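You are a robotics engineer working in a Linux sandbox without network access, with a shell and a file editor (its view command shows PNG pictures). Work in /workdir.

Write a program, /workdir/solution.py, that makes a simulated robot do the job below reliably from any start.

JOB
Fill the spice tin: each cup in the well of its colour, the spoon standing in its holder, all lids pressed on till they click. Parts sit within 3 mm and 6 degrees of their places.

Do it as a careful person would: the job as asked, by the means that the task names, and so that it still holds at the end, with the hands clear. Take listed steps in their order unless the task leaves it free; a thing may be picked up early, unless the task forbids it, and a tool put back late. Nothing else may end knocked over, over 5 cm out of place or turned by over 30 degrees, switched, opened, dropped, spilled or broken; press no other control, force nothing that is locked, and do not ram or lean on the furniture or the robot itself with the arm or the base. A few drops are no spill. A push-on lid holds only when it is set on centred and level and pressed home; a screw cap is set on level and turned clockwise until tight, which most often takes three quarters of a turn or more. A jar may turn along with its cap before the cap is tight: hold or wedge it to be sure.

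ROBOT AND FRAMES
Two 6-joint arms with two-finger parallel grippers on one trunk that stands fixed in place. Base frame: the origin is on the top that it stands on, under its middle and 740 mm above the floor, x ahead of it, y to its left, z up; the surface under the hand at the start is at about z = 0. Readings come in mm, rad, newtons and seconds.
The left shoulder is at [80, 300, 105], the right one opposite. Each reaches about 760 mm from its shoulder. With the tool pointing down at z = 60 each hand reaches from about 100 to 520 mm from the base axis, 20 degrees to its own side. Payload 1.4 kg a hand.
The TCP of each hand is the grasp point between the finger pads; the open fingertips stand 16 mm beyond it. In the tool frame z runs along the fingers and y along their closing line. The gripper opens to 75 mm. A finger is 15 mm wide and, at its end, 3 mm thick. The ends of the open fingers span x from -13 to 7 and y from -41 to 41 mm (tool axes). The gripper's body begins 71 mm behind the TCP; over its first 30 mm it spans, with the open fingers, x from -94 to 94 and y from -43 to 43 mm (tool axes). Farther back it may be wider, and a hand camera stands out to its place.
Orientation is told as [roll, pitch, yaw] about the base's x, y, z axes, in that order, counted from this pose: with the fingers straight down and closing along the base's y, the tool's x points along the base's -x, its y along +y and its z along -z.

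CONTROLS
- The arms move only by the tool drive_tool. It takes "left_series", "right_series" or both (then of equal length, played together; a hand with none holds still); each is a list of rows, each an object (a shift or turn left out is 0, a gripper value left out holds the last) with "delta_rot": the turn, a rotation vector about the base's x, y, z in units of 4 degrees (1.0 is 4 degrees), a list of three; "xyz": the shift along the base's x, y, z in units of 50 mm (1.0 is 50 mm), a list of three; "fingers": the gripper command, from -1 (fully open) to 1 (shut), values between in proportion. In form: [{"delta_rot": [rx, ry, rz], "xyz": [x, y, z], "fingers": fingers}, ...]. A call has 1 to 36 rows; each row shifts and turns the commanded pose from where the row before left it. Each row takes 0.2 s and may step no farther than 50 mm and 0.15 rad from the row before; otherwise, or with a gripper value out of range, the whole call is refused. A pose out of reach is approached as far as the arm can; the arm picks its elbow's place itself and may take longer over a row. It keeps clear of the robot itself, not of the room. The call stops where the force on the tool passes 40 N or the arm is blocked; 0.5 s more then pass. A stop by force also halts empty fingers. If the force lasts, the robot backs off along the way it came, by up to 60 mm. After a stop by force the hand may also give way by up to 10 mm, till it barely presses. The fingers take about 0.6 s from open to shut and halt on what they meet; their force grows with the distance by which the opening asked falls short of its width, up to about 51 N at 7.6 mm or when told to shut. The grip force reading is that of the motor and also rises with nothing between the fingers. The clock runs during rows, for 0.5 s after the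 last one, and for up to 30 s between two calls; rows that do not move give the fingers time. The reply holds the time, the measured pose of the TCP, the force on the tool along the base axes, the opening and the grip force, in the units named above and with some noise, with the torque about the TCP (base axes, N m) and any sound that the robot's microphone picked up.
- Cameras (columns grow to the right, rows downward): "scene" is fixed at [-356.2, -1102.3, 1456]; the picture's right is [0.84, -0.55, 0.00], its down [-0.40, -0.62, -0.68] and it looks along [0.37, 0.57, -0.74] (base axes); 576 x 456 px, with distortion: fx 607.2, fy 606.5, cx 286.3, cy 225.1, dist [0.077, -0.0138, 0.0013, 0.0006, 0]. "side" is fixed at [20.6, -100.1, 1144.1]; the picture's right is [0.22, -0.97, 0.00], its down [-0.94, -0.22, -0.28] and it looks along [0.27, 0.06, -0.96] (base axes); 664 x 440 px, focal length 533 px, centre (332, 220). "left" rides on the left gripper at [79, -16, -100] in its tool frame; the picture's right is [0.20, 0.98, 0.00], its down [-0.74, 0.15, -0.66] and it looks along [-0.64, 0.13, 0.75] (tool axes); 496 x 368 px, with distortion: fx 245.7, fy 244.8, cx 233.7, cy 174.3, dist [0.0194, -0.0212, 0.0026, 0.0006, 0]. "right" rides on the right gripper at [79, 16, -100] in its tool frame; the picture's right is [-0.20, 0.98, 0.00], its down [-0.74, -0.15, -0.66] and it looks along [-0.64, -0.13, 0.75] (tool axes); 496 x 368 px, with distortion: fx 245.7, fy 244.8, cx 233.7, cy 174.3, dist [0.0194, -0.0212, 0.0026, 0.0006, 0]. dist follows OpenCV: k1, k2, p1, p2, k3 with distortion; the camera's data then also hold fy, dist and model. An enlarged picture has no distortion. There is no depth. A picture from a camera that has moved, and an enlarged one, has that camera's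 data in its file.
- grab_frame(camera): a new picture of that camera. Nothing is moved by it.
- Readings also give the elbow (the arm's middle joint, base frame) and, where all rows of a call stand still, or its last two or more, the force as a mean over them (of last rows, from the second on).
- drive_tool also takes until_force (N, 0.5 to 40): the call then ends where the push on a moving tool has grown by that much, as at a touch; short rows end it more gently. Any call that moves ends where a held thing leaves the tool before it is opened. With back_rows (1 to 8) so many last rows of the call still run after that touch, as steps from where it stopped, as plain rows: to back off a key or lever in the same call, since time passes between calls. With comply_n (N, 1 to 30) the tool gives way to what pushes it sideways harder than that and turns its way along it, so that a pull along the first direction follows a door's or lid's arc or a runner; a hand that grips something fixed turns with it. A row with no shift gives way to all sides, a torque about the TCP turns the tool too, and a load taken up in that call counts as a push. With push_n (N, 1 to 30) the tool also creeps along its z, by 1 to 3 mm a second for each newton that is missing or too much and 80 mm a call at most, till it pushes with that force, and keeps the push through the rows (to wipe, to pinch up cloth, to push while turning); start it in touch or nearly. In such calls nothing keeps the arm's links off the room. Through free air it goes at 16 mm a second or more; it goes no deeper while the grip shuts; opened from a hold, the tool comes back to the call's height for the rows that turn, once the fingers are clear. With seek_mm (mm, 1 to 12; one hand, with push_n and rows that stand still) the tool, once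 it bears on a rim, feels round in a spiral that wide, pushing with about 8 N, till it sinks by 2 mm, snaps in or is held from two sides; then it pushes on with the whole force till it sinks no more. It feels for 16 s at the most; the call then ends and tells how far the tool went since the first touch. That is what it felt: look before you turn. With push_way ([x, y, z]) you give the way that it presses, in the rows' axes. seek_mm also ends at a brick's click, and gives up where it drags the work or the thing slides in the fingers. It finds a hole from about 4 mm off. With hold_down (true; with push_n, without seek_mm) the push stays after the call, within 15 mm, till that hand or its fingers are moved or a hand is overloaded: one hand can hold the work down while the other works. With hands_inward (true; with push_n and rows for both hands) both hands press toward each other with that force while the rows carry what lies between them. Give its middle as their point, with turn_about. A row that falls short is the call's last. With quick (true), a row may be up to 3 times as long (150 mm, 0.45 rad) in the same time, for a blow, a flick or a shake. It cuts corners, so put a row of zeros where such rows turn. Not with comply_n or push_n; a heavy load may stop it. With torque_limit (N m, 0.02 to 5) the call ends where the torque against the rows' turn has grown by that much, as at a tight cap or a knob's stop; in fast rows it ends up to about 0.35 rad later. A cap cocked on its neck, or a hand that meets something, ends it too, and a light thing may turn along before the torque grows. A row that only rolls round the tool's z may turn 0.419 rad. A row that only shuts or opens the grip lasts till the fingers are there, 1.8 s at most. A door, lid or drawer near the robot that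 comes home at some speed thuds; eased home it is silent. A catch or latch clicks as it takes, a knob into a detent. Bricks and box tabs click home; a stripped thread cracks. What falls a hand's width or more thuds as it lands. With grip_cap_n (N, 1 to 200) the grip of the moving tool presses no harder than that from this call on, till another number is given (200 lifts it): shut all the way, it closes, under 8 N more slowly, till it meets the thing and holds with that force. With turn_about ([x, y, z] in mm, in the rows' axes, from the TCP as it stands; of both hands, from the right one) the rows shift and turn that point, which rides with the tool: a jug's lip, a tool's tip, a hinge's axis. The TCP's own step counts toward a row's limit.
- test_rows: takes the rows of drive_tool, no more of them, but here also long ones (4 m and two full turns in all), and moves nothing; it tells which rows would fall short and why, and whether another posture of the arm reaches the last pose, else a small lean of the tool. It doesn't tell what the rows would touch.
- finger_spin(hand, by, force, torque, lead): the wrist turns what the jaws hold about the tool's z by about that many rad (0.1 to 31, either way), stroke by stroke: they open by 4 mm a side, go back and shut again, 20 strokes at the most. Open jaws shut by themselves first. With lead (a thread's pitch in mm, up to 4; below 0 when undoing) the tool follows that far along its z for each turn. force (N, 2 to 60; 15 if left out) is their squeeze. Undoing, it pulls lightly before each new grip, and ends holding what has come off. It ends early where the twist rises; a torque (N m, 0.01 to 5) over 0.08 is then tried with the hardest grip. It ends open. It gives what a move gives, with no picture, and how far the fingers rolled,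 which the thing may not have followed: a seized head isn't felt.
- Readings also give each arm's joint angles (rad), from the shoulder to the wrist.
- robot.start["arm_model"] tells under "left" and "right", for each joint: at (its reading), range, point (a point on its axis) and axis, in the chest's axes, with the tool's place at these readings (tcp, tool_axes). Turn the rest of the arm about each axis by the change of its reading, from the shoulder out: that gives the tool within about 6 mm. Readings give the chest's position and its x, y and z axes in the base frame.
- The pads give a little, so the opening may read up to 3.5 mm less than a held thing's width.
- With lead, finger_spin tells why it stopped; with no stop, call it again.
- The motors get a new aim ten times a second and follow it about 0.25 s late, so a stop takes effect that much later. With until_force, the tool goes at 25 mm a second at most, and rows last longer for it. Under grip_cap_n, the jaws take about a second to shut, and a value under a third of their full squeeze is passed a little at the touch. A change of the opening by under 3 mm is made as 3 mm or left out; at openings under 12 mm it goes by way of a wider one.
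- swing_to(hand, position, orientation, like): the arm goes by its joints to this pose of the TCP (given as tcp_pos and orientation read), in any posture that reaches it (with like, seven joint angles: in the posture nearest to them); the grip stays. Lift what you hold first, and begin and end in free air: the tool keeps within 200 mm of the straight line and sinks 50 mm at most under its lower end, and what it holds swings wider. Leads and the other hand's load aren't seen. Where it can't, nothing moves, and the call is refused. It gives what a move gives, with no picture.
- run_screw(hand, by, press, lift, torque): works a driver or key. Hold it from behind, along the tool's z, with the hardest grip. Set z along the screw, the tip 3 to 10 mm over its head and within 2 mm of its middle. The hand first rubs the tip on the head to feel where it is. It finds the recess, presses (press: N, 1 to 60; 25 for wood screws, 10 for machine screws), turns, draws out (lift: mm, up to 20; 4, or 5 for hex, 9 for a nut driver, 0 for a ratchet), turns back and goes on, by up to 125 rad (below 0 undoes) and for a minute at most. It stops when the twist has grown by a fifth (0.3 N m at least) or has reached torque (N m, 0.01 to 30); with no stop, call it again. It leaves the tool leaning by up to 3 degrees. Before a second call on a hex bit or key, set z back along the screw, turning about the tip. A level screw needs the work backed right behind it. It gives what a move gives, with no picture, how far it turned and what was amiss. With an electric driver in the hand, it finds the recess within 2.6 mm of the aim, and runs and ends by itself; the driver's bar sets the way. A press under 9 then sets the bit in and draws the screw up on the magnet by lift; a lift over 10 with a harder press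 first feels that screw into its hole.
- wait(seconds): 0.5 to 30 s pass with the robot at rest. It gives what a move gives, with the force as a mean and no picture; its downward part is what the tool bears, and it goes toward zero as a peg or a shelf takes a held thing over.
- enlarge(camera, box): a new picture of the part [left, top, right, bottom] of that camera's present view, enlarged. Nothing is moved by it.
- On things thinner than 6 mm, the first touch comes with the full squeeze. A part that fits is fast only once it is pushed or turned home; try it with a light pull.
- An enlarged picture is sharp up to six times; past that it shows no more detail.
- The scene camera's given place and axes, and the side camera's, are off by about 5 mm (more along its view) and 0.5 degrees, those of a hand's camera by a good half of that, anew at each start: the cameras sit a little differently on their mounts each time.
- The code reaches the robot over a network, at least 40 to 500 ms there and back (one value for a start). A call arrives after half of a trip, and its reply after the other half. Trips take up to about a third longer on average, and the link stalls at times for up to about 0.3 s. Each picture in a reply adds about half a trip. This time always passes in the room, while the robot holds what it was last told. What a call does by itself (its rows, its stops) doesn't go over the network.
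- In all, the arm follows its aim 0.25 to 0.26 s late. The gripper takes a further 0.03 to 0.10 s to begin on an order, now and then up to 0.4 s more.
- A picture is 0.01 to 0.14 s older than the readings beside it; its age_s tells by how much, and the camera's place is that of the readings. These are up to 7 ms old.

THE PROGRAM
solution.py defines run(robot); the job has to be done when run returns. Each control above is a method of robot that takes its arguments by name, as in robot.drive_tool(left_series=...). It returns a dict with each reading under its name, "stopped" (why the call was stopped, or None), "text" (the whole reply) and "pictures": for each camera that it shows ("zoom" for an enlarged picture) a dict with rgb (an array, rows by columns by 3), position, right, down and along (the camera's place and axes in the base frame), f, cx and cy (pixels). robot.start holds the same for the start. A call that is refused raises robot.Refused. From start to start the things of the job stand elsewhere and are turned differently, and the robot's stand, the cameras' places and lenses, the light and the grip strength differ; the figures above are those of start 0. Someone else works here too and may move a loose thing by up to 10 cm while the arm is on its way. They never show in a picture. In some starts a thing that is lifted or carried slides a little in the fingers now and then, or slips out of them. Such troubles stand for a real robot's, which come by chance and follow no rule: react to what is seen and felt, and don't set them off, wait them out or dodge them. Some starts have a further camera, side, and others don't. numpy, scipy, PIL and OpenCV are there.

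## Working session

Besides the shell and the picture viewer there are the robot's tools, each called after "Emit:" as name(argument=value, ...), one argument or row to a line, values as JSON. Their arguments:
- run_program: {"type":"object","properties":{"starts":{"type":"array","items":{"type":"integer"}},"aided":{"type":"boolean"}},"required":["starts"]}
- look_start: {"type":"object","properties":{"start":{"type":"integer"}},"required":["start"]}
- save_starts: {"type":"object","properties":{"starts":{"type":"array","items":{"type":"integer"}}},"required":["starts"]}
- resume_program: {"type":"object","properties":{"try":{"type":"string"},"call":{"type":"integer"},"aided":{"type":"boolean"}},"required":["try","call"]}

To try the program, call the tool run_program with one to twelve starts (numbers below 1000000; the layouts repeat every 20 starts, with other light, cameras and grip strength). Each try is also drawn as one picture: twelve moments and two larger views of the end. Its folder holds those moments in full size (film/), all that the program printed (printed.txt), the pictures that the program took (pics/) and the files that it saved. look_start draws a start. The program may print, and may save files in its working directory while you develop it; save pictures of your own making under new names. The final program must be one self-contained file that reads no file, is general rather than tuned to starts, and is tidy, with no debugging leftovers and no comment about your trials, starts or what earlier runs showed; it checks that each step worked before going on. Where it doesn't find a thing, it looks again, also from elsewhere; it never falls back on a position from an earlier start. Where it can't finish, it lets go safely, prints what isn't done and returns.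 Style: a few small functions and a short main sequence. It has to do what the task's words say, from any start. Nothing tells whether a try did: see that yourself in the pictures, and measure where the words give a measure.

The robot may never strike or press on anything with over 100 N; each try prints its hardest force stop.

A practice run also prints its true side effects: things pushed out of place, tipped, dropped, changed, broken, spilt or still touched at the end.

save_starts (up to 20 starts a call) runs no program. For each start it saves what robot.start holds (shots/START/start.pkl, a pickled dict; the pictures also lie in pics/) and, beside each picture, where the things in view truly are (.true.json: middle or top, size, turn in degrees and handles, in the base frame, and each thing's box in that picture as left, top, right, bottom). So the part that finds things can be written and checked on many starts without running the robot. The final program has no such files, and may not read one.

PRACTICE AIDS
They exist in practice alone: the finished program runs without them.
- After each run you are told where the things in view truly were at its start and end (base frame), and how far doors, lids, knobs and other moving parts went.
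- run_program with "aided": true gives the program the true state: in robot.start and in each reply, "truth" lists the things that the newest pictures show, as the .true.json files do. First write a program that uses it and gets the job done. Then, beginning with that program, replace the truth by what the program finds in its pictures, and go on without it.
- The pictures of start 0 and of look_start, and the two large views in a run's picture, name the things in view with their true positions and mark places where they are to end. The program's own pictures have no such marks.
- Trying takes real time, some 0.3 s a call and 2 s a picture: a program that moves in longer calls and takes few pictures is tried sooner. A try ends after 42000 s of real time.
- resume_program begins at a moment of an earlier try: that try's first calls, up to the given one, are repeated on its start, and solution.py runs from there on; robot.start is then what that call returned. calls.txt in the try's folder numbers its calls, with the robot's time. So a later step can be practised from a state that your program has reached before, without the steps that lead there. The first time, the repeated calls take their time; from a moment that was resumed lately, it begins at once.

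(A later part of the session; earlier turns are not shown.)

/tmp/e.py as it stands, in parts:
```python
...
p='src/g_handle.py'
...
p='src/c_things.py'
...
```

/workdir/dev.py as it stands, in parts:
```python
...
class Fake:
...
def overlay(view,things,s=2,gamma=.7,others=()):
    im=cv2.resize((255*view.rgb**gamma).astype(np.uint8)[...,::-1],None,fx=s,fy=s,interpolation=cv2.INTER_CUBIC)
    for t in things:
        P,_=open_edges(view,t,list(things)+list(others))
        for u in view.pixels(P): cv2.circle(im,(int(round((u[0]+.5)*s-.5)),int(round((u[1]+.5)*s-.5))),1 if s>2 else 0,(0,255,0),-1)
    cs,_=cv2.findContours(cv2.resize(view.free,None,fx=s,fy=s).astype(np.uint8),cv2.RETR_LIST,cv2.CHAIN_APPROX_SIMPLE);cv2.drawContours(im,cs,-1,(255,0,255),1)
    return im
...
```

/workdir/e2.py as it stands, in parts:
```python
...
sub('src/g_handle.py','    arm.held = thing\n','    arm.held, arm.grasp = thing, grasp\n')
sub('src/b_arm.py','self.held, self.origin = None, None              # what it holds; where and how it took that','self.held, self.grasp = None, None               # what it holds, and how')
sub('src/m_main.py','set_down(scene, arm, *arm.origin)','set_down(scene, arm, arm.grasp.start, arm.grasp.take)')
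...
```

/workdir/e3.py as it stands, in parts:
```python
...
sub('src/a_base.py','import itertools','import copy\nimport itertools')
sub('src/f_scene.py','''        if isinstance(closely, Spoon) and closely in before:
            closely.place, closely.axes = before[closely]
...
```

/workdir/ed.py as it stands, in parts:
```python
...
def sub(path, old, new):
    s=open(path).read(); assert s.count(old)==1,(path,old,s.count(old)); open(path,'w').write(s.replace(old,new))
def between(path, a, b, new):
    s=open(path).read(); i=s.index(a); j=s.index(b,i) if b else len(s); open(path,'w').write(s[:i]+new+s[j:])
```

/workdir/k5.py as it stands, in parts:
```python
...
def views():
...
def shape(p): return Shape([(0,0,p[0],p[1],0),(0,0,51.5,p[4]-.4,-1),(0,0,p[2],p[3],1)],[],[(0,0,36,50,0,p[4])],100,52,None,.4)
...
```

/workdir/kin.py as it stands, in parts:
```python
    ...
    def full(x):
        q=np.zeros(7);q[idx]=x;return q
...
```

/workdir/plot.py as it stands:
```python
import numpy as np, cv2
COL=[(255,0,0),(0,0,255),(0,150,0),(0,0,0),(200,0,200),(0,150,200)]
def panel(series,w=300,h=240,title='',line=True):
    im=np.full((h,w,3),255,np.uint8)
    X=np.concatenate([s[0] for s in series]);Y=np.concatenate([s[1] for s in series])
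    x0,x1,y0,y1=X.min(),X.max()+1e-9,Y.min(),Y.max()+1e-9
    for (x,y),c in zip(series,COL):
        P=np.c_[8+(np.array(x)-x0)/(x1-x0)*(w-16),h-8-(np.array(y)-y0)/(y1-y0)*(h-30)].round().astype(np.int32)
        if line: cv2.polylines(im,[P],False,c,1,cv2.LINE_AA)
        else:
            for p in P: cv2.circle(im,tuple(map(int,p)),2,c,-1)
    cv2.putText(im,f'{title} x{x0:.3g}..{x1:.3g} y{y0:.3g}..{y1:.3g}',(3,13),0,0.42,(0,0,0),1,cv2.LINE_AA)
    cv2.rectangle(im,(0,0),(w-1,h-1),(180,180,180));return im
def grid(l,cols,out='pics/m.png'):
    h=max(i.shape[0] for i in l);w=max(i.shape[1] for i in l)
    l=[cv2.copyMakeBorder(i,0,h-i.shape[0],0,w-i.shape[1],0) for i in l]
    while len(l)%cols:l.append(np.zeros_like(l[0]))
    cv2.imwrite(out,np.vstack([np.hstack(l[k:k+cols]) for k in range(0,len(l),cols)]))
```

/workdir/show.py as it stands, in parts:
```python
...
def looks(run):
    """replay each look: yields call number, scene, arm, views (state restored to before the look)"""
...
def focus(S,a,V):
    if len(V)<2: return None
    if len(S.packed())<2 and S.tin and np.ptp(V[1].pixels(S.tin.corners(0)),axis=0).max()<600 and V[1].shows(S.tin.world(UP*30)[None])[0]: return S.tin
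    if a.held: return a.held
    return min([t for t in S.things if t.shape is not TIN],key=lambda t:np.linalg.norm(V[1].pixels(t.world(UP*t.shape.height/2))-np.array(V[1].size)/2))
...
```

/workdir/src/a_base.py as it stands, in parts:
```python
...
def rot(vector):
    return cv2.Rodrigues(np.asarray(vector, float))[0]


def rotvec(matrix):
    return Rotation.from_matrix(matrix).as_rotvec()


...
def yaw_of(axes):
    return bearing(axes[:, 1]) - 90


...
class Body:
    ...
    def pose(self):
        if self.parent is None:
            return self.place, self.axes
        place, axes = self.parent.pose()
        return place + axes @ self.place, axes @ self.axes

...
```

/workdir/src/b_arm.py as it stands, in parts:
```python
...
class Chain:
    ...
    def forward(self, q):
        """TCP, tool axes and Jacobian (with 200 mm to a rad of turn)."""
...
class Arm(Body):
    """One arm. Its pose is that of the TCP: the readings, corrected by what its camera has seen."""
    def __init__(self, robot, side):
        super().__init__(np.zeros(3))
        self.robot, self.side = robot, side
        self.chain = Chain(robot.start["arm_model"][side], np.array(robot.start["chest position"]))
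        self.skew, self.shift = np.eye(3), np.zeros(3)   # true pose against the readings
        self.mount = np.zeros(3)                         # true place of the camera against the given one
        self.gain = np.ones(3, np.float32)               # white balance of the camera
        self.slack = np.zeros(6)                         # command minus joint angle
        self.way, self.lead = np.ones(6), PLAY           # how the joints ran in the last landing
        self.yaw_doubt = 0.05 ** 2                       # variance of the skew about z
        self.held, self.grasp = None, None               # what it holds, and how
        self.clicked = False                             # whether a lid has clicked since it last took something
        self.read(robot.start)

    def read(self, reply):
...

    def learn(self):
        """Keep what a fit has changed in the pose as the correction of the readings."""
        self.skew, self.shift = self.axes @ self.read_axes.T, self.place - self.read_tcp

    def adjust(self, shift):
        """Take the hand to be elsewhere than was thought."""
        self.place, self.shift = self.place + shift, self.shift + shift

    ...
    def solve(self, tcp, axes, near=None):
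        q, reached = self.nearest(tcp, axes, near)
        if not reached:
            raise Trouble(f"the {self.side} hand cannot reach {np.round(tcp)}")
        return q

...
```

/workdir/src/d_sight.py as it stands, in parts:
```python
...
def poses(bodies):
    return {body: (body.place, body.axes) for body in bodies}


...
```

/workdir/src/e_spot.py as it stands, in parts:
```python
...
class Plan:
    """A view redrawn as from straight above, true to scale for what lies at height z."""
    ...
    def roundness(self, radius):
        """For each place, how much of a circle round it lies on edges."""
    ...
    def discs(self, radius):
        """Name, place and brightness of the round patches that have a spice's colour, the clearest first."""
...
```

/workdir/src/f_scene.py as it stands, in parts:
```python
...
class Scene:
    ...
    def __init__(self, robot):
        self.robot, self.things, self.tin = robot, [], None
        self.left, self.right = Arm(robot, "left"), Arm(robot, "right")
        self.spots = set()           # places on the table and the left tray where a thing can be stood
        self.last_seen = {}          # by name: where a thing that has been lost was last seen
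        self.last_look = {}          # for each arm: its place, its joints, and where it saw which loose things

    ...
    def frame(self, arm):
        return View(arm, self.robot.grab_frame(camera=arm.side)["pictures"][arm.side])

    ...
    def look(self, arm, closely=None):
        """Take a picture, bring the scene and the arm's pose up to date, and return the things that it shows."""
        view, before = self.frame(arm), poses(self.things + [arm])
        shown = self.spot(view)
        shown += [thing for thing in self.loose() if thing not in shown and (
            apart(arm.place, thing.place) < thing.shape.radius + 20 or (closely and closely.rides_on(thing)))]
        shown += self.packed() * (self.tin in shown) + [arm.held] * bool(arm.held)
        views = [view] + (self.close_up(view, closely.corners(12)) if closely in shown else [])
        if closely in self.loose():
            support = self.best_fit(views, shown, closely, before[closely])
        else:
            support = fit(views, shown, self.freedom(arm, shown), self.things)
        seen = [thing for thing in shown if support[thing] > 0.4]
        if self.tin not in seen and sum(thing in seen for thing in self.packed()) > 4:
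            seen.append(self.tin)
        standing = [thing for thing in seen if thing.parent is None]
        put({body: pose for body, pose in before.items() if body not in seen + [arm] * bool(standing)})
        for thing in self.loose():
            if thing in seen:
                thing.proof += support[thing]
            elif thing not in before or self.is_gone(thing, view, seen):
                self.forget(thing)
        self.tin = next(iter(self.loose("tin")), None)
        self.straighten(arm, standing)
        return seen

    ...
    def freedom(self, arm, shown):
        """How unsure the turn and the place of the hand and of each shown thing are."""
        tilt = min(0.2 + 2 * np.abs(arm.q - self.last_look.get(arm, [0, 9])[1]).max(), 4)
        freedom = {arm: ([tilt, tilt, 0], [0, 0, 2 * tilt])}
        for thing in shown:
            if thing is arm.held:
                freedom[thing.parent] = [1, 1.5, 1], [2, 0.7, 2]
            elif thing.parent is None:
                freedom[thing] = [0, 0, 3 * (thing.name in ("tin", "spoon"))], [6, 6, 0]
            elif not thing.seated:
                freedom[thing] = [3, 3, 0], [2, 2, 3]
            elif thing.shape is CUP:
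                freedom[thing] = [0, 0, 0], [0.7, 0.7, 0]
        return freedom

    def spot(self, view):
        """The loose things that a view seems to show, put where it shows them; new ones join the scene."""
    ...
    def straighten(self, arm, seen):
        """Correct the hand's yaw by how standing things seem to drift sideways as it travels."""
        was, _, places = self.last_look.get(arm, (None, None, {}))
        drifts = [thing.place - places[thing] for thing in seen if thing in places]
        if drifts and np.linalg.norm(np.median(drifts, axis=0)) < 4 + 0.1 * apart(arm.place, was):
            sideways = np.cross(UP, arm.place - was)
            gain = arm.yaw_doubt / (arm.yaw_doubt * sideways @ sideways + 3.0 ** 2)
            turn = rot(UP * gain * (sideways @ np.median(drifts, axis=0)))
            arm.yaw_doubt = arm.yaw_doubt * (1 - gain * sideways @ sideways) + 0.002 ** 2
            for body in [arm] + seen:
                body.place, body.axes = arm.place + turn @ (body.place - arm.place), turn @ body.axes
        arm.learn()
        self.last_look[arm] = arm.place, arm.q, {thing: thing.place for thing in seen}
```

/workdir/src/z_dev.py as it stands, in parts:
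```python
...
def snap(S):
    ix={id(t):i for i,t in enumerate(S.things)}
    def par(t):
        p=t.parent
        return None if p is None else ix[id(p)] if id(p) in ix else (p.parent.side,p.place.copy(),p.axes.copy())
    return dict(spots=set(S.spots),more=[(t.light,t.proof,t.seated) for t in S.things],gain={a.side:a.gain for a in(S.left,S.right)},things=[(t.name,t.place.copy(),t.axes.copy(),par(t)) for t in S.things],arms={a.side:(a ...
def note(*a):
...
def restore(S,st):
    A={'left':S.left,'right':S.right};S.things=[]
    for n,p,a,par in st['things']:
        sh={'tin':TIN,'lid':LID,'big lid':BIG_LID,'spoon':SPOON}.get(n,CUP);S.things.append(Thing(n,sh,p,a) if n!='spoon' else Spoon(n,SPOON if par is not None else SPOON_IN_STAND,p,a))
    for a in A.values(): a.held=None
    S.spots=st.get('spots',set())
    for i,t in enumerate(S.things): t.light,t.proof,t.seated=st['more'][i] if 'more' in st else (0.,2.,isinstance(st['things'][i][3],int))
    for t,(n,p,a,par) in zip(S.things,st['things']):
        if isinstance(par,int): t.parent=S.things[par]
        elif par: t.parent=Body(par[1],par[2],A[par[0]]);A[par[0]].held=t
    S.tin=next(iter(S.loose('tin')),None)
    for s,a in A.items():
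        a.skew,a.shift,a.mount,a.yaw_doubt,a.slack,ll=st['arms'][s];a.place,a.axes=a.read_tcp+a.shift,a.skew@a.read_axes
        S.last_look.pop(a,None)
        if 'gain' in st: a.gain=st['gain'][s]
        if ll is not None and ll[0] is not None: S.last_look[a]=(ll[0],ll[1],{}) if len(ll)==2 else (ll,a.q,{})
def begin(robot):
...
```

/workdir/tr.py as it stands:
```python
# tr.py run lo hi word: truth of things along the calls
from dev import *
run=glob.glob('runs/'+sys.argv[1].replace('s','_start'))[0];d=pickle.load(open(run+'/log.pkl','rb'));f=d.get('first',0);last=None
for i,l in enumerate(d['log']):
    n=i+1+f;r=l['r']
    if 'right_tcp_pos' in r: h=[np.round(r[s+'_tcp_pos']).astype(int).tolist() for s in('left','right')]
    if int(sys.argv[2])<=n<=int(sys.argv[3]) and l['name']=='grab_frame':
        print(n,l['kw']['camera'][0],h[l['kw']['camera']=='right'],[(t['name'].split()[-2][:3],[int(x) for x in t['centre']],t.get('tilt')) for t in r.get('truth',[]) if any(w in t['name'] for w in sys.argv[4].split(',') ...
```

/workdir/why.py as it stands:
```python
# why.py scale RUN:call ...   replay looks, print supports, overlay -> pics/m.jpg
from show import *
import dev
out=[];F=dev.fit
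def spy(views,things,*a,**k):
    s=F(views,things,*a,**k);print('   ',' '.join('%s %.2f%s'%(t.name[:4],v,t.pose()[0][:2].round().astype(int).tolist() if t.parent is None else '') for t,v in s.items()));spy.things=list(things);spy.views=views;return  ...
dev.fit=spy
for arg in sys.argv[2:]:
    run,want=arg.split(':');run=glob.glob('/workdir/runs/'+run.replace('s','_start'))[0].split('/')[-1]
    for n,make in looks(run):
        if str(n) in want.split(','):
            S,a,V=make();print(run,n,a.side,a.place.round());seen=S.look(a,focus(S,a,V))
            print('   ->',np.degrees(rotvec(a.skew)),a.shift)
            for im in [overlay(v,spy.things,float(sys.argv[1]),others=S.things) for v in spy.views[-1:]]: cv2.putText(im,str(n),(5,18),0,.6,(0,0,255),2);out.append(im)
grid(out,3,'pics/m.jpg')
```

```bash
cd /workdir && cat ns.py show.py; python ns.py 025s39 0 110 | cut -c1-190; python - <<'E'
import pickle,numpy as np
from dev import *
d=pickle.load(open('runs/025_start39/log.pkl','rb'))
for i,l in enumerate(d['log'][:90]):
    if l['state'] and i>25:
        a=l['state']['arms'];print(i+1,l['kw']['camera'],[ (np.degrees(rotvec(a[s][0])).round(1).tolist(),a[s][1].round(1).tolist()) for s in('left','right')],[ (n,p.round().tolist()) for n,p,_,_ in l['state']['things'] if n=='tin'])
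E
```

```text
import sys,re,glob
run=glob.glob('runs/'+sys.argv[1].replace('s','_start'))[0];lo,hi=int(sys.argv[2]),int(sys.argv[3]);skip=sys.argv[4].split(',') if len(sys.argv)>4 else ['settled','REPLY']
for l in open(run+'/notes.txt'):
    m=re.match(r'\[(\d+)\] (\S+)',l)
    if m and lo<=int(m[1])<=hi and m[2] not in skip: print(l.rstrip()[:130].replace(', ',','))
from dev import *
exec(open("/workdir/src/z_dev.py").read())
def looks(run):
    """replay each look: yields call number, scene, arm, views (state restored to before the look)"""
    d=pickle.load(open(f'/workdir/runs/{run}/log.pkl','rb'));S=Scene(Fake(d['start']));A={'left':S.left,'right':S.right};L=d['log']
    if not any('gain' in (l['state'] or {}) for l in L):
        for s,a in A.items():
            P=[l['r']['pictures'][s] for l in L if l['name']=='grab_frame' and l['kw']['camera']==s][:5]
            if P: balance(a,[View(a,p) for p in P])
    for i,l in enumerate(L):
        r=l['r']
        if 'left_tcp_pos' in r:
            for a in A.values(): a.read(r)
        if l['name']=='grab_frame' and l['state']:
            def make(l=l,i=i):
                restore(S,l['state']);a=A[l['kw']['camera']];V=[View(a,l['r']['pictures'][a.side])]
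                if i+1<len(L) and L[i+1]['name']=='enlarge': V.append(View(a,L[i+1]['r']['pictures']['zoom']))
                S.frame=lambda a:V[0];S.close_up=lambda v,p:V[1:]
                return S,a,V
            yield i+1+d.get('first',0),make
def focus(S,a,V):
    if len(V)<2: return None
    if len(S.packed())<2 and S.tin and np.ptp(V[1].pixels(S.tin.corners(0)),axis=0).max()<600 and V[1].shows(S.tin.world(UP*30)[None])[0]: return S.tin
    if a.held: return a.held
    return min([t for t in S.things if t.shape is not TIN],key=lambda t:np.linalg.norm(V[1].pixels(t.world(UP*t.shape.height/2))-np.array(V[1].size)/2))
if __name__=='__main__':
    out=[];want=[int(x) for x in sys.argv[4:]]
    for n,make in looks(sys.argv[1]):
        if n in want:
            S,a,V=make();seen=S.look(a,focus(S,a,V))
            print(n,a.place,np.degrees(rotvec(a.skew)),a.shift,[(t.name,t.pose()[0].round(1).tolist()) for t in seen])
            for v in V:
                im=overlay(v,seen,float(sys.argv[3]),others=S.things);cv2.putText(im,str(n),(5,18),0,.6,(0,0,255),2);out.append(im)
    grid(out,int(sys.argv[2]),'pics/m.jpg')
[29] mount [0.7,0.5,-0.4] [4.2,0.5,3.1] [0.0,-0.0,-0.2]
[53] mount [5.2,2.7,-2.1] [2.2,2.9,-0.2] [0.0,-0.0,-2.9]
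[53] survey 17 ['big lid','fennel']
[53] DONE the survey
[62] over spoon [-0.5,-1.5,18.0]
[63] down [-0.6,-2.4,-0.5]
[66] gripped 4.6 [0.7,-0.4,0.9] [0.3,0.5,-0.1]
[68] lifted [-1.9,-0.3,-0.2] [-0.1,-0.2,0.1]
[71] TROUBLE the spoon: the tin is not to be seen
[75] search tin [310.0,-149.9,135.0]
[79] TROUBLE the spoon: the tin is not to be seen
[83] search tin [310.0,-149.9,135.0]
[87] TROUBLE the spoon: the tin is not to be seen
[91] search tin [310.0,-149.9,135.0]
[95] TROUBLE the spoon: the tin is not to be seen
[99] search tin [310.0,-149.9,135.0]
[103] TROUBLE the spoon: the tin is not to be seen
[107] search tin [310.0,-149.9,135.0]
28 right [([0.0, 0.0, 0.0], [0.0, 0.0, 0.0]), ([4.2, 0.7, 3.1], [0.0, -0.0, -0.1])] [('tin', [317.0, -95.0, 0.0])]
29 right [([0.0, 0.0, 0.0], [0.0, 0.0, 0.0]), ([4.2, 0.5, 3.1], [0.0, -0.0, -0.2])] [('tin', [317.0, -95.0, 0.0])]
32 left [([0.0, 0.0, 0.0], [0.0, 0.0, 0.0]), ([4.2, 0.5, 3.1], [0.0, -0.0, -0.2])] [('tin', [317.0, -95.0, 0.0])]
34 left [([0.0, 0.0, 0.0], [0.0, 0.0, 0.0]), ([4.2, 0.5, 3.1], [0.0, -0.0, -0.2])] [('tin', [317.0, -95.0, 0.0])]
36 left [([0.0, 0.0, 0.0], [0.0, 0.0, 0.0]), ([4.2, 0.5, 3.1], [0.0, -0.0, -0.2])] [('tin', [317.0, -95.0, 0.0])]
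38 left [([0.0, 0.0, 0.0], [0.0, 0.0, 0.0]), ([4.2, 0.5, 3.1], [0.0, -0.0, -0.2])] [('tin', [317.0, -95.0, 0.0])]
40 left [([0.0, 0.0, 0.0], [0.0, 0.0, 0.0]), ([4.2, 0.5, 3.1], [0.0, -0.0, -0.2])] [('tin', [317.0, -95.0, 0.0])]
41 left [([0.0, 0.0, 0.0], [0.0, 0.0, 0.0]), ([4.2, 0.5, 3.1], [0.0, -0.0, -0.2])] [('tin', [317.0, -95.0, 0.0])]
43 left [([0.0, 0.0, 0.0], [0.0, 0.0, 0.0]), ([4.2, 0.5, 3.1], [0.0, -0.0, -0.2])] [('tin', [317.0, -95.0, 0.0])]
44 left [([-0.9, 2.6, -0.0], [0.0, 0.0, 1.6]), ([4.2, 0.5, 3.1], [0.0, -0.0, -0.2])] [('tin', [317.0, -95.0, 0.0])]
46 left [([-0.9, 2.6, -0.0], [0.0, 0.0, 1.6]), ([4.2, 0.5, 3.1], [0.0, -0.0, -0.2])] [('tin', [317.0, -95.0, 0.0])]
47 left [([-1.6, 2.6, 0.1], [0.0, 0.0, -0.4]), ([4.2, 0.5, 3.1], [0.0, -0.0, -0.2])] [('tin', [317.0, -95.0, 0.0])]
49 left [([-1.6, 2.6, 0.1], [0.0, 0.0, -0.4]), ([4.2, 0.5, 3.1], [0.0, -0.0, -0.2])] [('tin', [317.0, -95.0, 0.0])]
50 left [([-0.3, 3.3, 0.5], [0.0, -0.0, -0.7]), ([4.2, 0.5, 3.1], [0.0, -0.0, -0.2])] [('tin', [317.0, -95.0, 0.0])]
52 left [([-0.3, 3.3, 0.5], [0.0, -0.0, -0.7]), ([4.2, 0.5, 3.1], [0.0, -0.0, -0.2])] [('tin', [317.0, -95.0, 0.0])]
53 left [([2.2, 2.9, -0.2], [0.0, -0.0, -2.9]), ([4.2, 0.5, 3.1], [0.0, -0.0, -0.2])] [('tin', [307.0, -119.0, 0.0])]
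55 left [([2.2, 2.9, -0.2], [0.0, -0.0, -2.9]), ([4.2, 0.5, 3.1], [0.0, -0.0, -0.2])] [('tin', [307.0, -119.0, 0.0])]
58 left [([-1.5, 2.9, -0.3], [0.0, -0.0, -3.1]), ([4.2, 0.5, 3.1], [0.0, -0.0, -0.2])] [('tin', [307.0, -119.0, 0.0])]
61 left [([-2.1, 1.8, -0.4], [0.0, -0.0, 3.0]), ([4.2, 0.5, 3.1], [0.0, -0.0, -0.2])] [('tin', [307.0, -119.0, 0.0])]
65 left [([-2.1, 1.8, -0.4], [0.0, -0.0, 3.5]), ([4.2, 0.5, 3.1], [0.0, -0.0, -0.2])] [('tin', [307.0, -119.0, 0.0])]
68 left [([-2.2, 2.2, -0.4], [0.0, 0.0, 4.3]), ([4.2, 0.5, 3.1], [0.0, -0.0, -0.2])] [('tin', [307.0, -119.0, 0.0])]
70 left [([-2.5, 1.3, -0.5], [0.0, -0.0, 3.6]), ([4.2, 0.5, 3.1], [0.0, -0.0, -0.2])] [('tin', [307.0, -119.0, 0.0])]
75 right [([-3.4, -0.4, -0.5], [0.0, 0.0, -15.0]), ([4.2, 0.5, 3.1], [0.0, -0.0, -0.2])] []
78 left [([-3.4, -0.4, -0.5], [0.0, 0.0, -15.0]), ([-0.2, 3.1, 3.0], [0.0, -0.0, 1.5])] [('tin', [312.0, -94.0, -0.0])]
83 right [([-3.5, -0.1, -0.6], [0.0, 0.0, -15.0]), ([-0.2, 3.1, 3.0], [0.0, -0.0, 1.5])] []
86 left [([-3.5, -0.1, -0.6], [0.0, 0.0, -15.0]), ([-0.2, 3.4, 3.0], [0.0, -0.0, 0.3])] [('tin', [313.0, -94.0, 0.0])]
```

```bash
cd /workdir && ls runs | tail -30 | tr '\n' ' '; cat > t26.py <<'E'
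# skew after each look vs posture: which model explains it?
from dev import *
def data(run):
    d=pickle.load(open(f'/workdir/runs/{run}/log.pkl','rb'));F=Fake(d['start']);A={s:Arm(F,s) for s in('left','right')};L=d['log'];out={'left':[],'right':[]};pend=None
    for i,l in enumerate(L):
        if l['state'] and pend:
            s,q,ax,tcp,before,n=pend;sk,sh=l['state']['arms'][s][:2]
            if np.abs(sk-before).max()>1e-6: out[s].append((n,q,ax,tcp,np.degrees(rotvec(sk)),sh,A[s].chain.forward(q)[2]))
            pend=None
        if 'left_tcp_pos' in l['r']:
            for a in A.values(): a.read(l['r'])
        if l['state']:
            s=l['kw']['camera'];a=A[s];pend=(s,a.q.copy(),a.read_axes.copy(),a.read_tcp.copy(),l['state']['arms'][s][0],i+1)
    return out
if __name__=='__main__':
  D={}
  for run in sys.argv[1:]:
    D[run]=data(run)
  pickle.dump(D,open('skew.pkl','wb'))
E
python t26.py 025_start0 025_start6 025_start7 025_start13 025_start28 025_start39 024_start* 2>&1 | tail -3; ls -la skew.pkl
```

```text
015_start5 016_start0 016_start5 017_start14 018_start1 019_start1 020_start0 020_start1 020_start4 021_start1 021_start4 022_start0 022_start1 022_start17 022_start6 023_start0 023_start1 023_start17 023_start6 024_start0 024_start13 024_start6 024_start7 025_start0 025_start13 025_start28 025_start39 025_start6 025_start7 026_start0     d=pickle.load(open(f'/workdir/runs/{run}/log.pkl','rb'));F=Fake(d['start']);A={s:Arm(F,s) for s in('left','right')};L=d['log'];out={'left':[],'right':[]};pend=None
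                  ~~~~^^^^^^^^^^^^^^^^^^^^^^^^^^^^^^^^^^^^^
FileNotFoundError: [Errno 2] No such file or directory: '/workdir/runs/024_start*/log.pkl'ls: cannot access 'skew.pkl': No such file or directory
```

```bash
cd /workdir && python t26.py 025_start0 025_start6 025_start7 025_start13 025_start28 025_start39 024_start0 024_start13 024_start6 024_start7 023_start1 023_start17 2>&1 | tail -3; ls -la skew.pkl
cat > t27.py <<'E'
from dev import *
D=pickle.load(open('skew.pkl','rb'))
for run,d in D.items():
  for s,L in d.items():
    if len(L)<6: continue
    Y=np.array([l[4][:2] for l in L]).ravel()
    def res(f):
        X=np.vstack([f(l)[:2] for l in L]);w=np.ones(len(Y))
        for _ in range(5):
            c=np.linalg.solve(X.T@(w[:,None]*X)+1e-2*np.eye(X.shape[1]),X.T@(w*Y));r=Y-X@c;w=1/(1+r**2)
        return np.sqrt(np.mean(r**2)).round(2),np.abs(r).max().round(1),c.round(1)
    print(run[:3],run[9:],s[0],len(L),'const',res(lambda l:np.eye(3)[:,:2])[:2],'joint',res(lambda l:l[6][3:]/200))
E
python t27.py | sed 's/np.float64//g;s/array//g'
```

```text
-rw-r--r-- 1 agent agent 1033521 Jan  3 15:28 skew.pkl
025 0 l 58 const ((0.72), (2.4)) joint ((0.65), (2.2), ([ 0. ,  0. ,  0. ,  0. , -1.4,  0.9]))
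025 0 r 138 const ((0.53), (1.8)) joint ((0.61), (1.8), ([ 0. , -0.1, -0.1, -0.1,  1.5, -2. ]))
025 6 l 25 const ((0.62), (1.4)) joint ((0.79), (4.0), ([0. , 0.8, 0.8, 0.8, 1. , 0.8]))
025 6 r 143 const ((1.16), (4.4)) joint ((0.85), (3.7), ([ 0. ,  0.4,  0.4,  0.4, -0.8,  1.5]))
025 7 l 56 const ((0.8), (2.7)) joint ((0.77), (2.1), ([ 0. , -0.3, -0.3, -0.3, -1.1, -3.9]))
025 7 r 131 const ((0.75), (2.6)) joint ((0.52), (1.8), ([ 0. ,  0.3,  0.3,  0.3, -0.9, -0.2]))
025 13 l 40 const ((0.6), (1.3)) joint ((0.63), (1.4), ([ 0. , -0.3, -0.3, -0.3,  0.5, -1.8]))
025 13 r 166 const ((1.43), (4.7)) joint ((1.03), (6.3), ([ 0. ,  0.7,  0.7,  0.7, -1.1,  2.2]))
025 28 l 60 const ((1.13), (3.0)) joint ((1.18), (5.0), ([ 0. ,  0.9,  0.9,  0.9, -0.1,  0.7]))
025 28 r 226 const ((0.95), (4.1)) joint ((0.9), (3.9), ([ 0. ,  0.6,  0.6,  0.6,  3.2, -0.4]))
025 39 l 16 const ((1.65), (4.8)) joint ((2.09), (4.2), ([ 0. , -0. , -0. , -0. , -1.5,  5. ]))
025 39 r 11 const ((1.58), (4.2)) joint ((0.6), (1.4), ([ 0. ,  0.9,  0.9,  0.9, -1.6,  1.4]))
024 0 l 22 const ((0.61), (1.7)) joint ((0.57), (1.3), ([ 0. , -0.3, -0.3, -0.3, -1.4,  1.4]))
024 0 r 14 const ((0.52), (1.2)) joint ((0.45), (1.4), ([ 0. , -0.1, -0.1, -0.1,  1.8, -1.8]))
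024 13 l 24 const ((0.33), (0.9)) joint ((0.47), (1.0), ([ 0. , -0.5, -0.5, -0.5,  0.8, -1.1]))
024 13 r 47 const ((1.24), (3.0)) joint ((0.64), (2.1), ([ 0. ,  0.7,  0.7,  0.7, -0.9,  1.7]))
024 6 l 44 const ((0.57), (1.3)) joint ((0.54), (2.0), ([0. , 0.4, 0.4, 0.4, 1.4, 1.2]))
024 6 r 82 const ((1.12), (3.2)) joint ((0.96), (3.8), ([ 0. ,  0.4,  0.4,  0.4, -0.8,  1.2]))
024 7 l 56 const ((0.66), (1.8)) joint ((0.76), (2.3), ([ 0. , -0.5, -0.5, -0.5, -0.9, -2.9]))
024 7 r 138 const ((0.68), (2.3)) joint ((0.54), (1.9), ([ 0. ,  0.3,  0.3,  0.3, -1.1, -0.5]))
023 1 l 9 const ((0.72), (1.6)) joint ((0.43), (1.2), ([0. , 0.4, 0.4, 0.4, 0.3, 1.3]))
023 1 r 7 const ((0.48), (0.8)) joint ((0.54), (1.1), ([ 0. , -0.2, -0.2, -0.2, -1.1, -1.8]))
023 17 l 9 const ((1.05), (2.9)) joint ((0.9), (2.4), ([ 0. , -0.9, -0.9, -0.9, -0.6, -1.4]))
023 17 r 7 const ((0.81), (1.5)) joint ((0.43), (1.2), ([ 0. , -0.2, -0.2, -0.2, -2. , -1.8]))
```

```bash
cd /workdir && cat > t27.py <<'E'
from dev import *
D=pickle.load(open('skew.pkl','rb'))
M={'const':lambda l:np.eye(3)[:,:2],
'c+tool':lambda l:np.hstack([np.eye(3)[:,:2],l[2]]),
'c+joint':lambda l:np.hstack([np.eye(3)[:,:2],l[6][3:]/200]),
'c+jnt+tool':lambda l:np.hstack([np.eye(3)[:,:2],l[6][3:]/200,l[2][:,:2]]),
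'joint+q':lambda l:np.hstack([l[6][3:]/200,l[6][3:]/200*(l[1]-l[1]*0)]),
'c+q':lambda l:np.hstack([np.eye(3)[:,:2],l[6][3:]/200*l[1],l[6][3:]/200]),
}
for run,d in D.items():
  for s,L in d.items():
    if len(L)<20: continue
    Y=np.array([l[4][:2] for l in L]).ravel();o=[]
    for k,f in M.items():
        X=np.vstack([f(l)[:2] for l in L]);w=np.ones(len(Y))
        for _ in range(5):
            c=np.linalg.solve(X.T@(w[:,None]*X)+1e-2*np.eye(X.shape[1]),X.T@(w*Y));r=Y-X@c;w=1/(1+r**2)
        o.append('%s %.2f/%.1f'%(k,np.sqrt(np.mean(r**2)),np.abs(r).max()))
    print(run[:3],run[9:],s[0],len(L),' '.join(o))
L=D['025_start39']['left']
for l in L: print(l[0],l[1].round(2),l[3].round(),round(yaw_of(l[2])),l[4].round(1),l[5][2].round(1))
E
python t27.py
```

```text
025 0 l 58 const 0.72/2.4 c+tool 0.61/1.9 c+joint 0.62/2.0 c+jnt+tool 0.60/1.9 joint+q 0.61/2.2 c+q 0.56/2.0
025 0 r 138 const 0.53/1.8 c+tool 0.36/1.4 c+joint 0.41/1.9 c+jnt+tool 0.35/1.2 joint+q 0.52/1.8 c+q 0.34/1.5
025 6 l 25 const 0.62/1.4 c+tool 0.59/2.1 c+joint 0.60/2.2 c+jnt+tool 0.61/2.6 joint+q 0.56/3.0 c+q 0.41/1.5
025 6 r 143 const 1.16/4.4 c+tool 0.91/3.7 c+joint 0.79/4.0 c+jnt+tool 0.77/4.0 joint+q 0.80/3.6 c+q 0.75/4.0
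025 7 l 56 const 0.80/2.7 c+tool 0.73/1.8 c+joint 0.64/2.0 c+jnt+tool 0.63/2.1 joint+q 0.67/1.5 c+q 0.56/1.8
025 7 r 131 const 0.75/2.6 c+tool 0.56/1.8 c+joint 0.39/1.5 c+jnt+tool 0.37/1.4 joint+q 0.47/1.6 c+q 0.34/1.3
025 13 l 40 const 0.60/1.3 c+tool 0.55/1.3 c+joint 0.56/1.3 c+jnt+tool 0.53/1.3 joint+q 0.46/1.4 c+q 0.36/1.3
025 13 r 166 const 1.43/4.7 c+tool 1.22/5.9 c+joint 1.04/6.8 c+jnt+tool 1.04/6.8 joint+q 1.01/6.2 c+q 1.02/6.7
025 28 l 60 const 1.13/3.0 c+tool 1.09/4.2 c+joint 1.04/4.3 c+jnt+tool 1.04/4.4 joint+q 1.12/5.0 c+q 0.97/4.3
025 28 r 226 const 0.95/4.1 c+tool 0.88/3.3 c+joint 0.79/3.0 c+jnt+tool 0.79/3.0 joint+q 0.77/2.8 c+q 0.73/3.7
024 0 l 22 const 0.61/1.7 c+tool 0.57/1.6 c+joint 0.50/1.4 c+jnt+tool 0.46/1.4 joint+q 0.36/1.1 c+q 0.27/1.1
024 13 l 24 const 0.33/0.9 c+tool 0.31/0.9 c+joint 0.28/0.7 c+jnt+tool 0.26/0.6 joint+q 0.41/1.0 c+q 0.23/0.7
024 13 r 47 const 1.24/3.0 c+tool 1.16/2.6 c+joint 0.55/2.0 c+jnt+tool 0.54/1.9 joint+q 0.62/1.8 c+q 0.50/1.9
024 6 l 44 const 0.57/1.3 c+tool 0.56/1.2 c+joint 0.46/1.3 c+jnt+tool 0.44/1.2 joint+q 0.45/1.7 c+q 0.40/1.3
024 6 r 82 const 1.12/3.2 c+tool 0.99/3.6 c+joint 0.94/3.7 c+jnt+tool 0.92/3.6 joint+q 0.95/3.7 c+q 0.93/3.6
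024 7 l 56 const 0.66/1.8 c+tool 0.58/1.8 c+joint 0.57/2.1 c+jnt+tool 0.56/2.0 joint+q 0.69/2.4 c+q 0.43/2.0
024 7 r 138 const 0.68/2.3 c+tool 0.59/1.9 c+joint 0.54/1.8 c+jnt+tool 0.53/1.8 joint+q 0.49/1.6 c+q 0.49/1.6
43 [0.07 0.01 1.75 1.34 1.7  1.29] [329. 260. 135.] 70 [-0.9  2.6 -0. ] 1.6
46 [-0.08 -0.12  1.88  1.29  1.44 -1.29] [307. 340. 134.] -70 [-1.6  2.6  0.1] -0.4
49 [ 0.59 -0.02  1.79  1.23  1.54 -0.63] [290. 168. 135.] -70 [-0.3  3.3  0.5] -0.7
52 [ 1.    0.24  1.51  1.24  1.59 -0.24] [248.  31. 136.] -71 [ 2.2  2.9 -0.2] -2.9
55 [-0.23 -0.3   2.08  0.76  1.52  0.01] [348. 359. 145.] 12 [-1.5  2.9 -0.3] -3.1
58 [-0.31  0.29  1.47  1.41  1.14 -1.79] [401. 378. 125.] -84 [-2.1  1.8 -0.4] 3.0
61 [-0.29  0.3   1.7   1.2   1.17 -1.77] [395. 373.  67.] -84 [-2.1  1.8 -0.4] 3.5
65 [-0.29  0.31  1.75  1.12  1.17 -1.77] [396. 374.  48.] -84 [-2.2  2.2 -0.4] 4.3
68 [-0.29  0.29  1.51  1.39  1.17 -1.77] [397. 374. 117.] -84 [-2.5  1.3 -0.5] 3.6
70 [ 0.92 -0.01  1.69  0.92  1.62 -0.  ] [281.  23. 175.] -51 [-3.4 -0.4 -0.5] -15.0
78 [ 0.87 -0.04  1.62  1.03  1.61  0.01] [282.  46. 194.] -48 [-3.5 -0.1 -0.6] -15.0
86 [ 0.87 -0.05  1.64  1.03  1.62  0.  ] [282.  48. 194.] -48 [-3.6 -0.1 -0.6] -14.7
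94 [ 0.87 -0.04  1.63  1.02  1.62  0.  ] [284.  46. 195.] -48 [-3.8 -0.4 -0.6] -29.7
102 [ 0.87 -0.02  1.55  1.09  1.62  0.01] [283.  47. 209.] -48 [-3.2 -0.3 -0.6] -13.9
110 [ 0.87 -0.04  1.64  1.02  1.61  0.01] [283.  47. 194.] -48 [-3.5 -0.9 -0.6] -28.6
114 [-0.28  0.26  1.41  1.43  1.19 -1.42] [395. 376. 151.] -66 [-6.3 -0.3 -0.6] -29.9
```

```bash
cd /workdir && cat > t28.py <<'E'
from dev import *
D=pickle.load(open('skew.pkl','rb'))
def last(L):
    return [np.zeros(2)]+[l[4][:2] for l in L[:-1]]
def plane(L):
    return [np.zeros(2)]+[(rot(b[6][3:,0]/200*(b[1][0]-a[1][0]))@(a[4]*[1,1,0]))[:2] for a,b in zip(L,L[1:])]
def kal(f,sd,noise,keep):
    def go(L):
        x=np.zeros(len(sd));P=np.diag(np.array(sd,float)**2);out=[];r=np.zeros(2);pq=None
        for l in L:
            H=f(l)[:2];k=0 if pq is None else np.exp(-np.abs(l[1]-pq).max()/keep);out.append(H@x+k*r)
            if pq is None or np.abs(l[1]-pq).max()>0.15:
                K=P@H.T@np.linalg.inv(H@P@H.T+noise**2*np.eye(2));x=x+K@(l[4][:2]-H@x);P=P-K@H@P
            r=l[4][:2]-H@x;pq=l[1]
        return out
    return go
J=lambda l:l[6][3:]/200
M={'last':last,'plane':plane,
'joint':kal(J,[1]*3+[1,2,2],.7,1),
'c+j':kal(lambda l:np.hstack([np.eye(3)[:,:2],J(l)]),[1.5,1.5,1,1,1,1,2,2],.7,1),
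'c+j.3':kal(lambda l:np.hstack([np.eye(3)[:,:2],J(l)]),[1.5,1.5,1,1,1,1,2,2],.7,.3),
'c+j+t':kal(lambda l:np.hstack([np.eye(3)[:,:2],J(l),l[2][:,:2]]),[1.5,1.5,1,1,1,1,2,2,.5,.5],.7,1),
}
E={k:[] for k in M};W=[]
for run,d in D.items():
  for s,L in d.items():
    if run=='025_start39' and s=='left': L=L[:9]
    if len(L)<5: continue
    big=[i for i in range(1,len(L)) if np.abs(L[i][1]-L[i-1][1]).max()>.4]
    W+=[(run,s,L[i][0]) for i in big]
    for k,f in M.items():
        p=f(L);E[k]+=[np.linalg.norm(p[i]-L[i][4][:2]) for i in big]
for k,e in E.items(): print(k,len(e),np.percentile(e,[50,75,90,97,100]))
e=np.array(E['c+j']);print([(W[i],e[i].round(1),round(E['last'][i],1)) for i in np.argsort(-e)[:12]])
E
python t28.py | sed 's/np.float64//g'
```

```text
last 561 [1.26 1.95 2.79 3.53 6.9 ]
plane 561 [1.2  1.84 2.77 3.76 6.83]
joint 561 [0.91 1.33 1.95 3.23 5.79]
c+j 561 [0.72 1.24 1.91 3.18 5.59]
c+j.3 561 [0.74 1.25 2.   3.24 5.92]
c+j+t 561 [0.75 1.27 1.89 3.23 5.43]
[(('025_start13', 'right', 943), (5.6), (3.4)), (('024_start6', 'right', 183), (4.7), (4.2)), (('024_start6', 'right', 159), (4.4), (3.0)), (('025_start13', 'right', 1073), (4.3), (1.2)), (('025_start13', 'right', 1041), (4.2), (1.2)), (('025_start28', 'left', 943), (4.1), (1.2)), (('025_start6', 'right', 154), (3.9), (1.2)), (('025_start28', 'right', 1377), (3.8), (1.9)), (('025_start13', 'right', 945), (3.8), (6.9)), (('025_start28', 'left', 901), (3.7), (4.9)), (('025_start13', 'right', 933), (3.7), (2.2)), (('025_start13', 'right', 1100), (3.7), (1.1))]
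```

```bash
cd /workdir && cat > t29.py <<'E'
from show import *
import dev
out=[];F=dev.fit
def spy(views,things,*a,**k):
    s=F(views,things,*a,**k);print('   ',' '.join('%s %.2f%s'%(t.name[:4],v,t.pose()[0][:2].round().astype(int).tolist() if t.parent is None else '') for t,v in s.items()));spy.things=list(things);spy.views=views;return s
dev.fit=spy
for n,make in looks('025_start39'):
    if n==70:
      for sk in ((2.5,2,0),(1,1,0),(0,3,0)):
        S,a,V=make();a.skew=rot(np.radians(sk));a.axes=a.skew@a.read_axes;a.adjust(-a.shift)
        seen=S.look(a,focus(S,a,V));print('   ->',np.degrees(rotvec(a.skew)),a.shift)
        out.append(overlay(spy.views[-1],spy.things,1,others=S.things))
    if n>70: break
grid(out,3,'pics/m.jpg')
E
python t29.py
```

```text
    tin 0.80[311, -117] lid 0.60[389, 79] spoo 0.86
    tin 0.80[311, -117] lid 0.60[389, 79] spoo 0.86
    tin 0.80[311, -117] lid 0.59[389, 79] spoo 0.86
    tin 0.35[323, -136] lid 0.43[409, 78] spoo 0.86
   -> [ 2.34  2.74 -0.02] [ 0.   -0.   -7.88]
    tin 0.80[311, -117] lid 0.26[395, 79] spoo 0.86
    tin 0.60[316, -118] lid 0.54[395, 79] spoo 0.86
    tin 0.80[311, -117] lid 0.60[389, 79] spoo 0.86
    tin 0.33[331, -148] lid 0.41[411, 73] spoo 0.86
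   -> [ 2.32  2.74 -0.  ] [ 0.   -0.   -7.99]
    tin 0.80[311, -117] lid 0.26[394, 79] spoo 0.86
    tin 0.40[312, -129] lid 0.58[386, 75] spoo 0.86
    tin 0.80[311, -117] lid 0.59[388, 80] spoo 0.86
    tin 0.35[327, -151] lid 0.41[405, 73] spoo 0.86
   -> [2.31 2.75 0.06] [-0.   -0.   -8.01]
```

```bash
cd /workdir
cat ed.py; python - <<'E'
from ed import *
f='src/b_arm.py'
sub(f,'''        self.yaw_doubt = 0.05 ** 2                       # variance of the skew about z
''','''        self.yaw_doubt = 0.05 ** 2                       # variance of the skew about z
        self.tilt_sums = np.eye(8, 9) / 4                # normal equations for the skew about x and y
        self.looked = np.full(6, np.inf)                 # the joint angles at its last look
''')
between(f,'    def learn(self):','    def adjust(self','''    def moved(self):
        return np.abs(self.q - self.looked).max()

    def tilt_rows(self):
        """How a lean of the arm's base and an offset of each joint would tilt the hand about x and y."""
        return np.c_[np.eye(2), self.chain.forward(self.q)[2][3:5] / 200]

    def foresee(self):
        """Far from the posture of the last look, expect the tilt that all looks together suggest."""
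        usual = self.tilt_rows() @ np.linalg.solve(self.tilt_sums[:, :8], self.tilt_sums[:, 8])
        self.axes = rot(np.r_[usual - rotvec(self.skew)[:2], 0] * (1 - np.exp(-2 * self.moved()))) @ self.axes

    def learn(self, weight):
        """Keep what a fit has changed in the pose as the correction of the readings."""
        self.skew, self.shift = self.axes @ self.read_axes.T, self.place - self.read_tcp
        if self.moved() > 0.15:
            self.tilt_sums += weight * self.tilt_rows().T @ np.c_[self.tilt_rows(), rotvec(self.skew)[:2]]
        self.looked = self.q

''')
f='src/f_scene.py'
sub(f,"# for each arm: its place, its joints, and where it saw which loose things","# for each arm: its place, and where it saw which loose things")
sub(f,'''        view, before = self.frame(arm), poses(self.things + [arm])
''','''        arm.foresee()
        view, before = self.frame(arm), poses(self.things + [arm])
''')
sub(f,"tilt = min(0.2 + 2 * np.abs(arm.q - self.last_look.get(arm, [0, 9])[1]).max(), 4)","tilt = min(0.2 + 2 * arm.moved(), 4)")
sub(f,"was, _, places = self.last_look.get(arm, (None, None, {}))","was, places = self.last_look.get(arm, (None, {}))")
sub(f,'''        arm.learn()
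        self.last_look[arm] = arm.place, arm.q, {''','''        arm.learn(min(sum(thing.shape.radius for thing in seen) / 100, 1))
        self.last_look[arm] = arm.place, {''')
f='src/z_dev.py'
sub(f,"S.last_look.get(a,[None,None])[:2]) for a in(S.left,S.right)})","(S.last_look.get(a,[None])[0],a.looked)) for a in(S.left,S.right)},sums={a.side:a.tilt_sums.copy() for a in(S.left,S.right)})")
sub(f,"        if ll is not None and ll[0] is not None: S.last_look[a]=(ll[0],ll[1],{}) if len(ll)==2 else (ll,a.q,{})",
"""        a.looked=np.full(6,np.inf) if ll[1] is None else ll[1]
        if ll[0] is not None: S.last_look[a]=(ll[0],{})
        a.tilt_sums=st['sums'][s].copy() if 'sums' in st else np.r_[np.c_[1e3*np.eye(2),np.zeros((2,6)),1e3*rotvec(a.skew)[:2]],1e6*np.eye(8,9)[2:]]""")
E
sed -n '/def learn/,/def nearest/p' src/b_arm.py; python why.py 1 025s7:288
```

```text
import re
def sub(path, old, new):
    s=open(path).read(); assert s.count(old)==1,(path,old,s.count(old)); open(path,'w').write(s.replace(old,new))
def between(path, a, b, new):
    s=open(path).read(); i=s.index(a); j=s.index(b,i) if b else len(s); open(path,'w').write(s[:i]+new+s[j:])
    def learn(self, weight):
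        """Keep what a fit has changed in the pose as the correction of the readings."""
        self.skew, self.shift = self.axes @ self.read_axes.T, self.place - self.read_tcp
        if self.moved() > 0.15:
            self.tilt_sums += weight * self.tilt_rows().T @ np.c_[self.tilt_rows(), rotvec(self.skew)[:2]]
        self.looked = self.q

    def adjust(self, shift):
        """Take the hand to be elsewhere than was thought."""
        self.place, self.shift = self.place + shift, self.shift + shift

    def nearest(self, tcp, axes, near=None, margin=0.0):
025_start7 288 right [ 332. -166.  118.]
    tin 0.30[353, -145] must 0.28 turm 0.38 urad 0.27 spoo 0.21 chil 0.80
   -> [-0.79  0.61  0.4 ] [-0.   -0.   -4.56]
```

```bash
cd /workdir && cat > t29.py <<'E'
from show import *
import dev
for n,make in looks('025_start7'):
    if n==288:
        S,a,V=make();v=V[0];print(S.tin.place,yaw_of(S.tin.axes))
        low,high=Plan(v,12),Plan(v,46);print([(d[0],d[1].round()) for d in low.discs(25.7)],[(d[0],d[1].round()) for d in high.discs(27.2)])
        p=Plan(v,50);sc=p.roundness(95.5);print(sc.max(),p.points.reshape(-1,3)[sc.argmax()])
        im=overlay(v,[S.tin],1.5,others=S.things);S.spot(v);print(S.tin.place,yaw_of(S.tin.axes))
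        grid([im,overlay(v,[S.tin],1.5,others=S.things)],2,'pics/m.jpg');break
E
python t29.py; python tr.py 025s7 270 300 tin | head
```

```text
[ 335.44 -100.08   -0.  ] -1.8083103533294747
[('mustard', array([ 282., -137.,   12.])), ('masoor', array([285., -79.,  12.]))] []
0.50150925 [ 352.92 -146.48   50.  ]
[ 352.92 -146.48   -0.  ] -1.8083103533294747
273 l [178, -35, 96] [('spi', [336, -101, 25], 0)]
276 r [182, -39, 122] [('spi', [336, -101, 25], 0)]
279 r [177, -38, 70] [('spi', [336, -101, 25], 0)]
283 r [177, -37, 48] [('spi', [336, -101, 25], 0)]
286 r [178, -38, 120] [('spi', [336, -101, 25], 0)]
288 r [332, -166, 123] [('spi', [336, -101, 25], 0)]
292 r [179, -43, 126] [('spi', [336, -101, 25], 0)]
296 r [181, -43, 106] [('spi', [336, -101, 25], 0)]
298 r [180, -48, 126] [('spi', [336, -101, 25], 0)]
```

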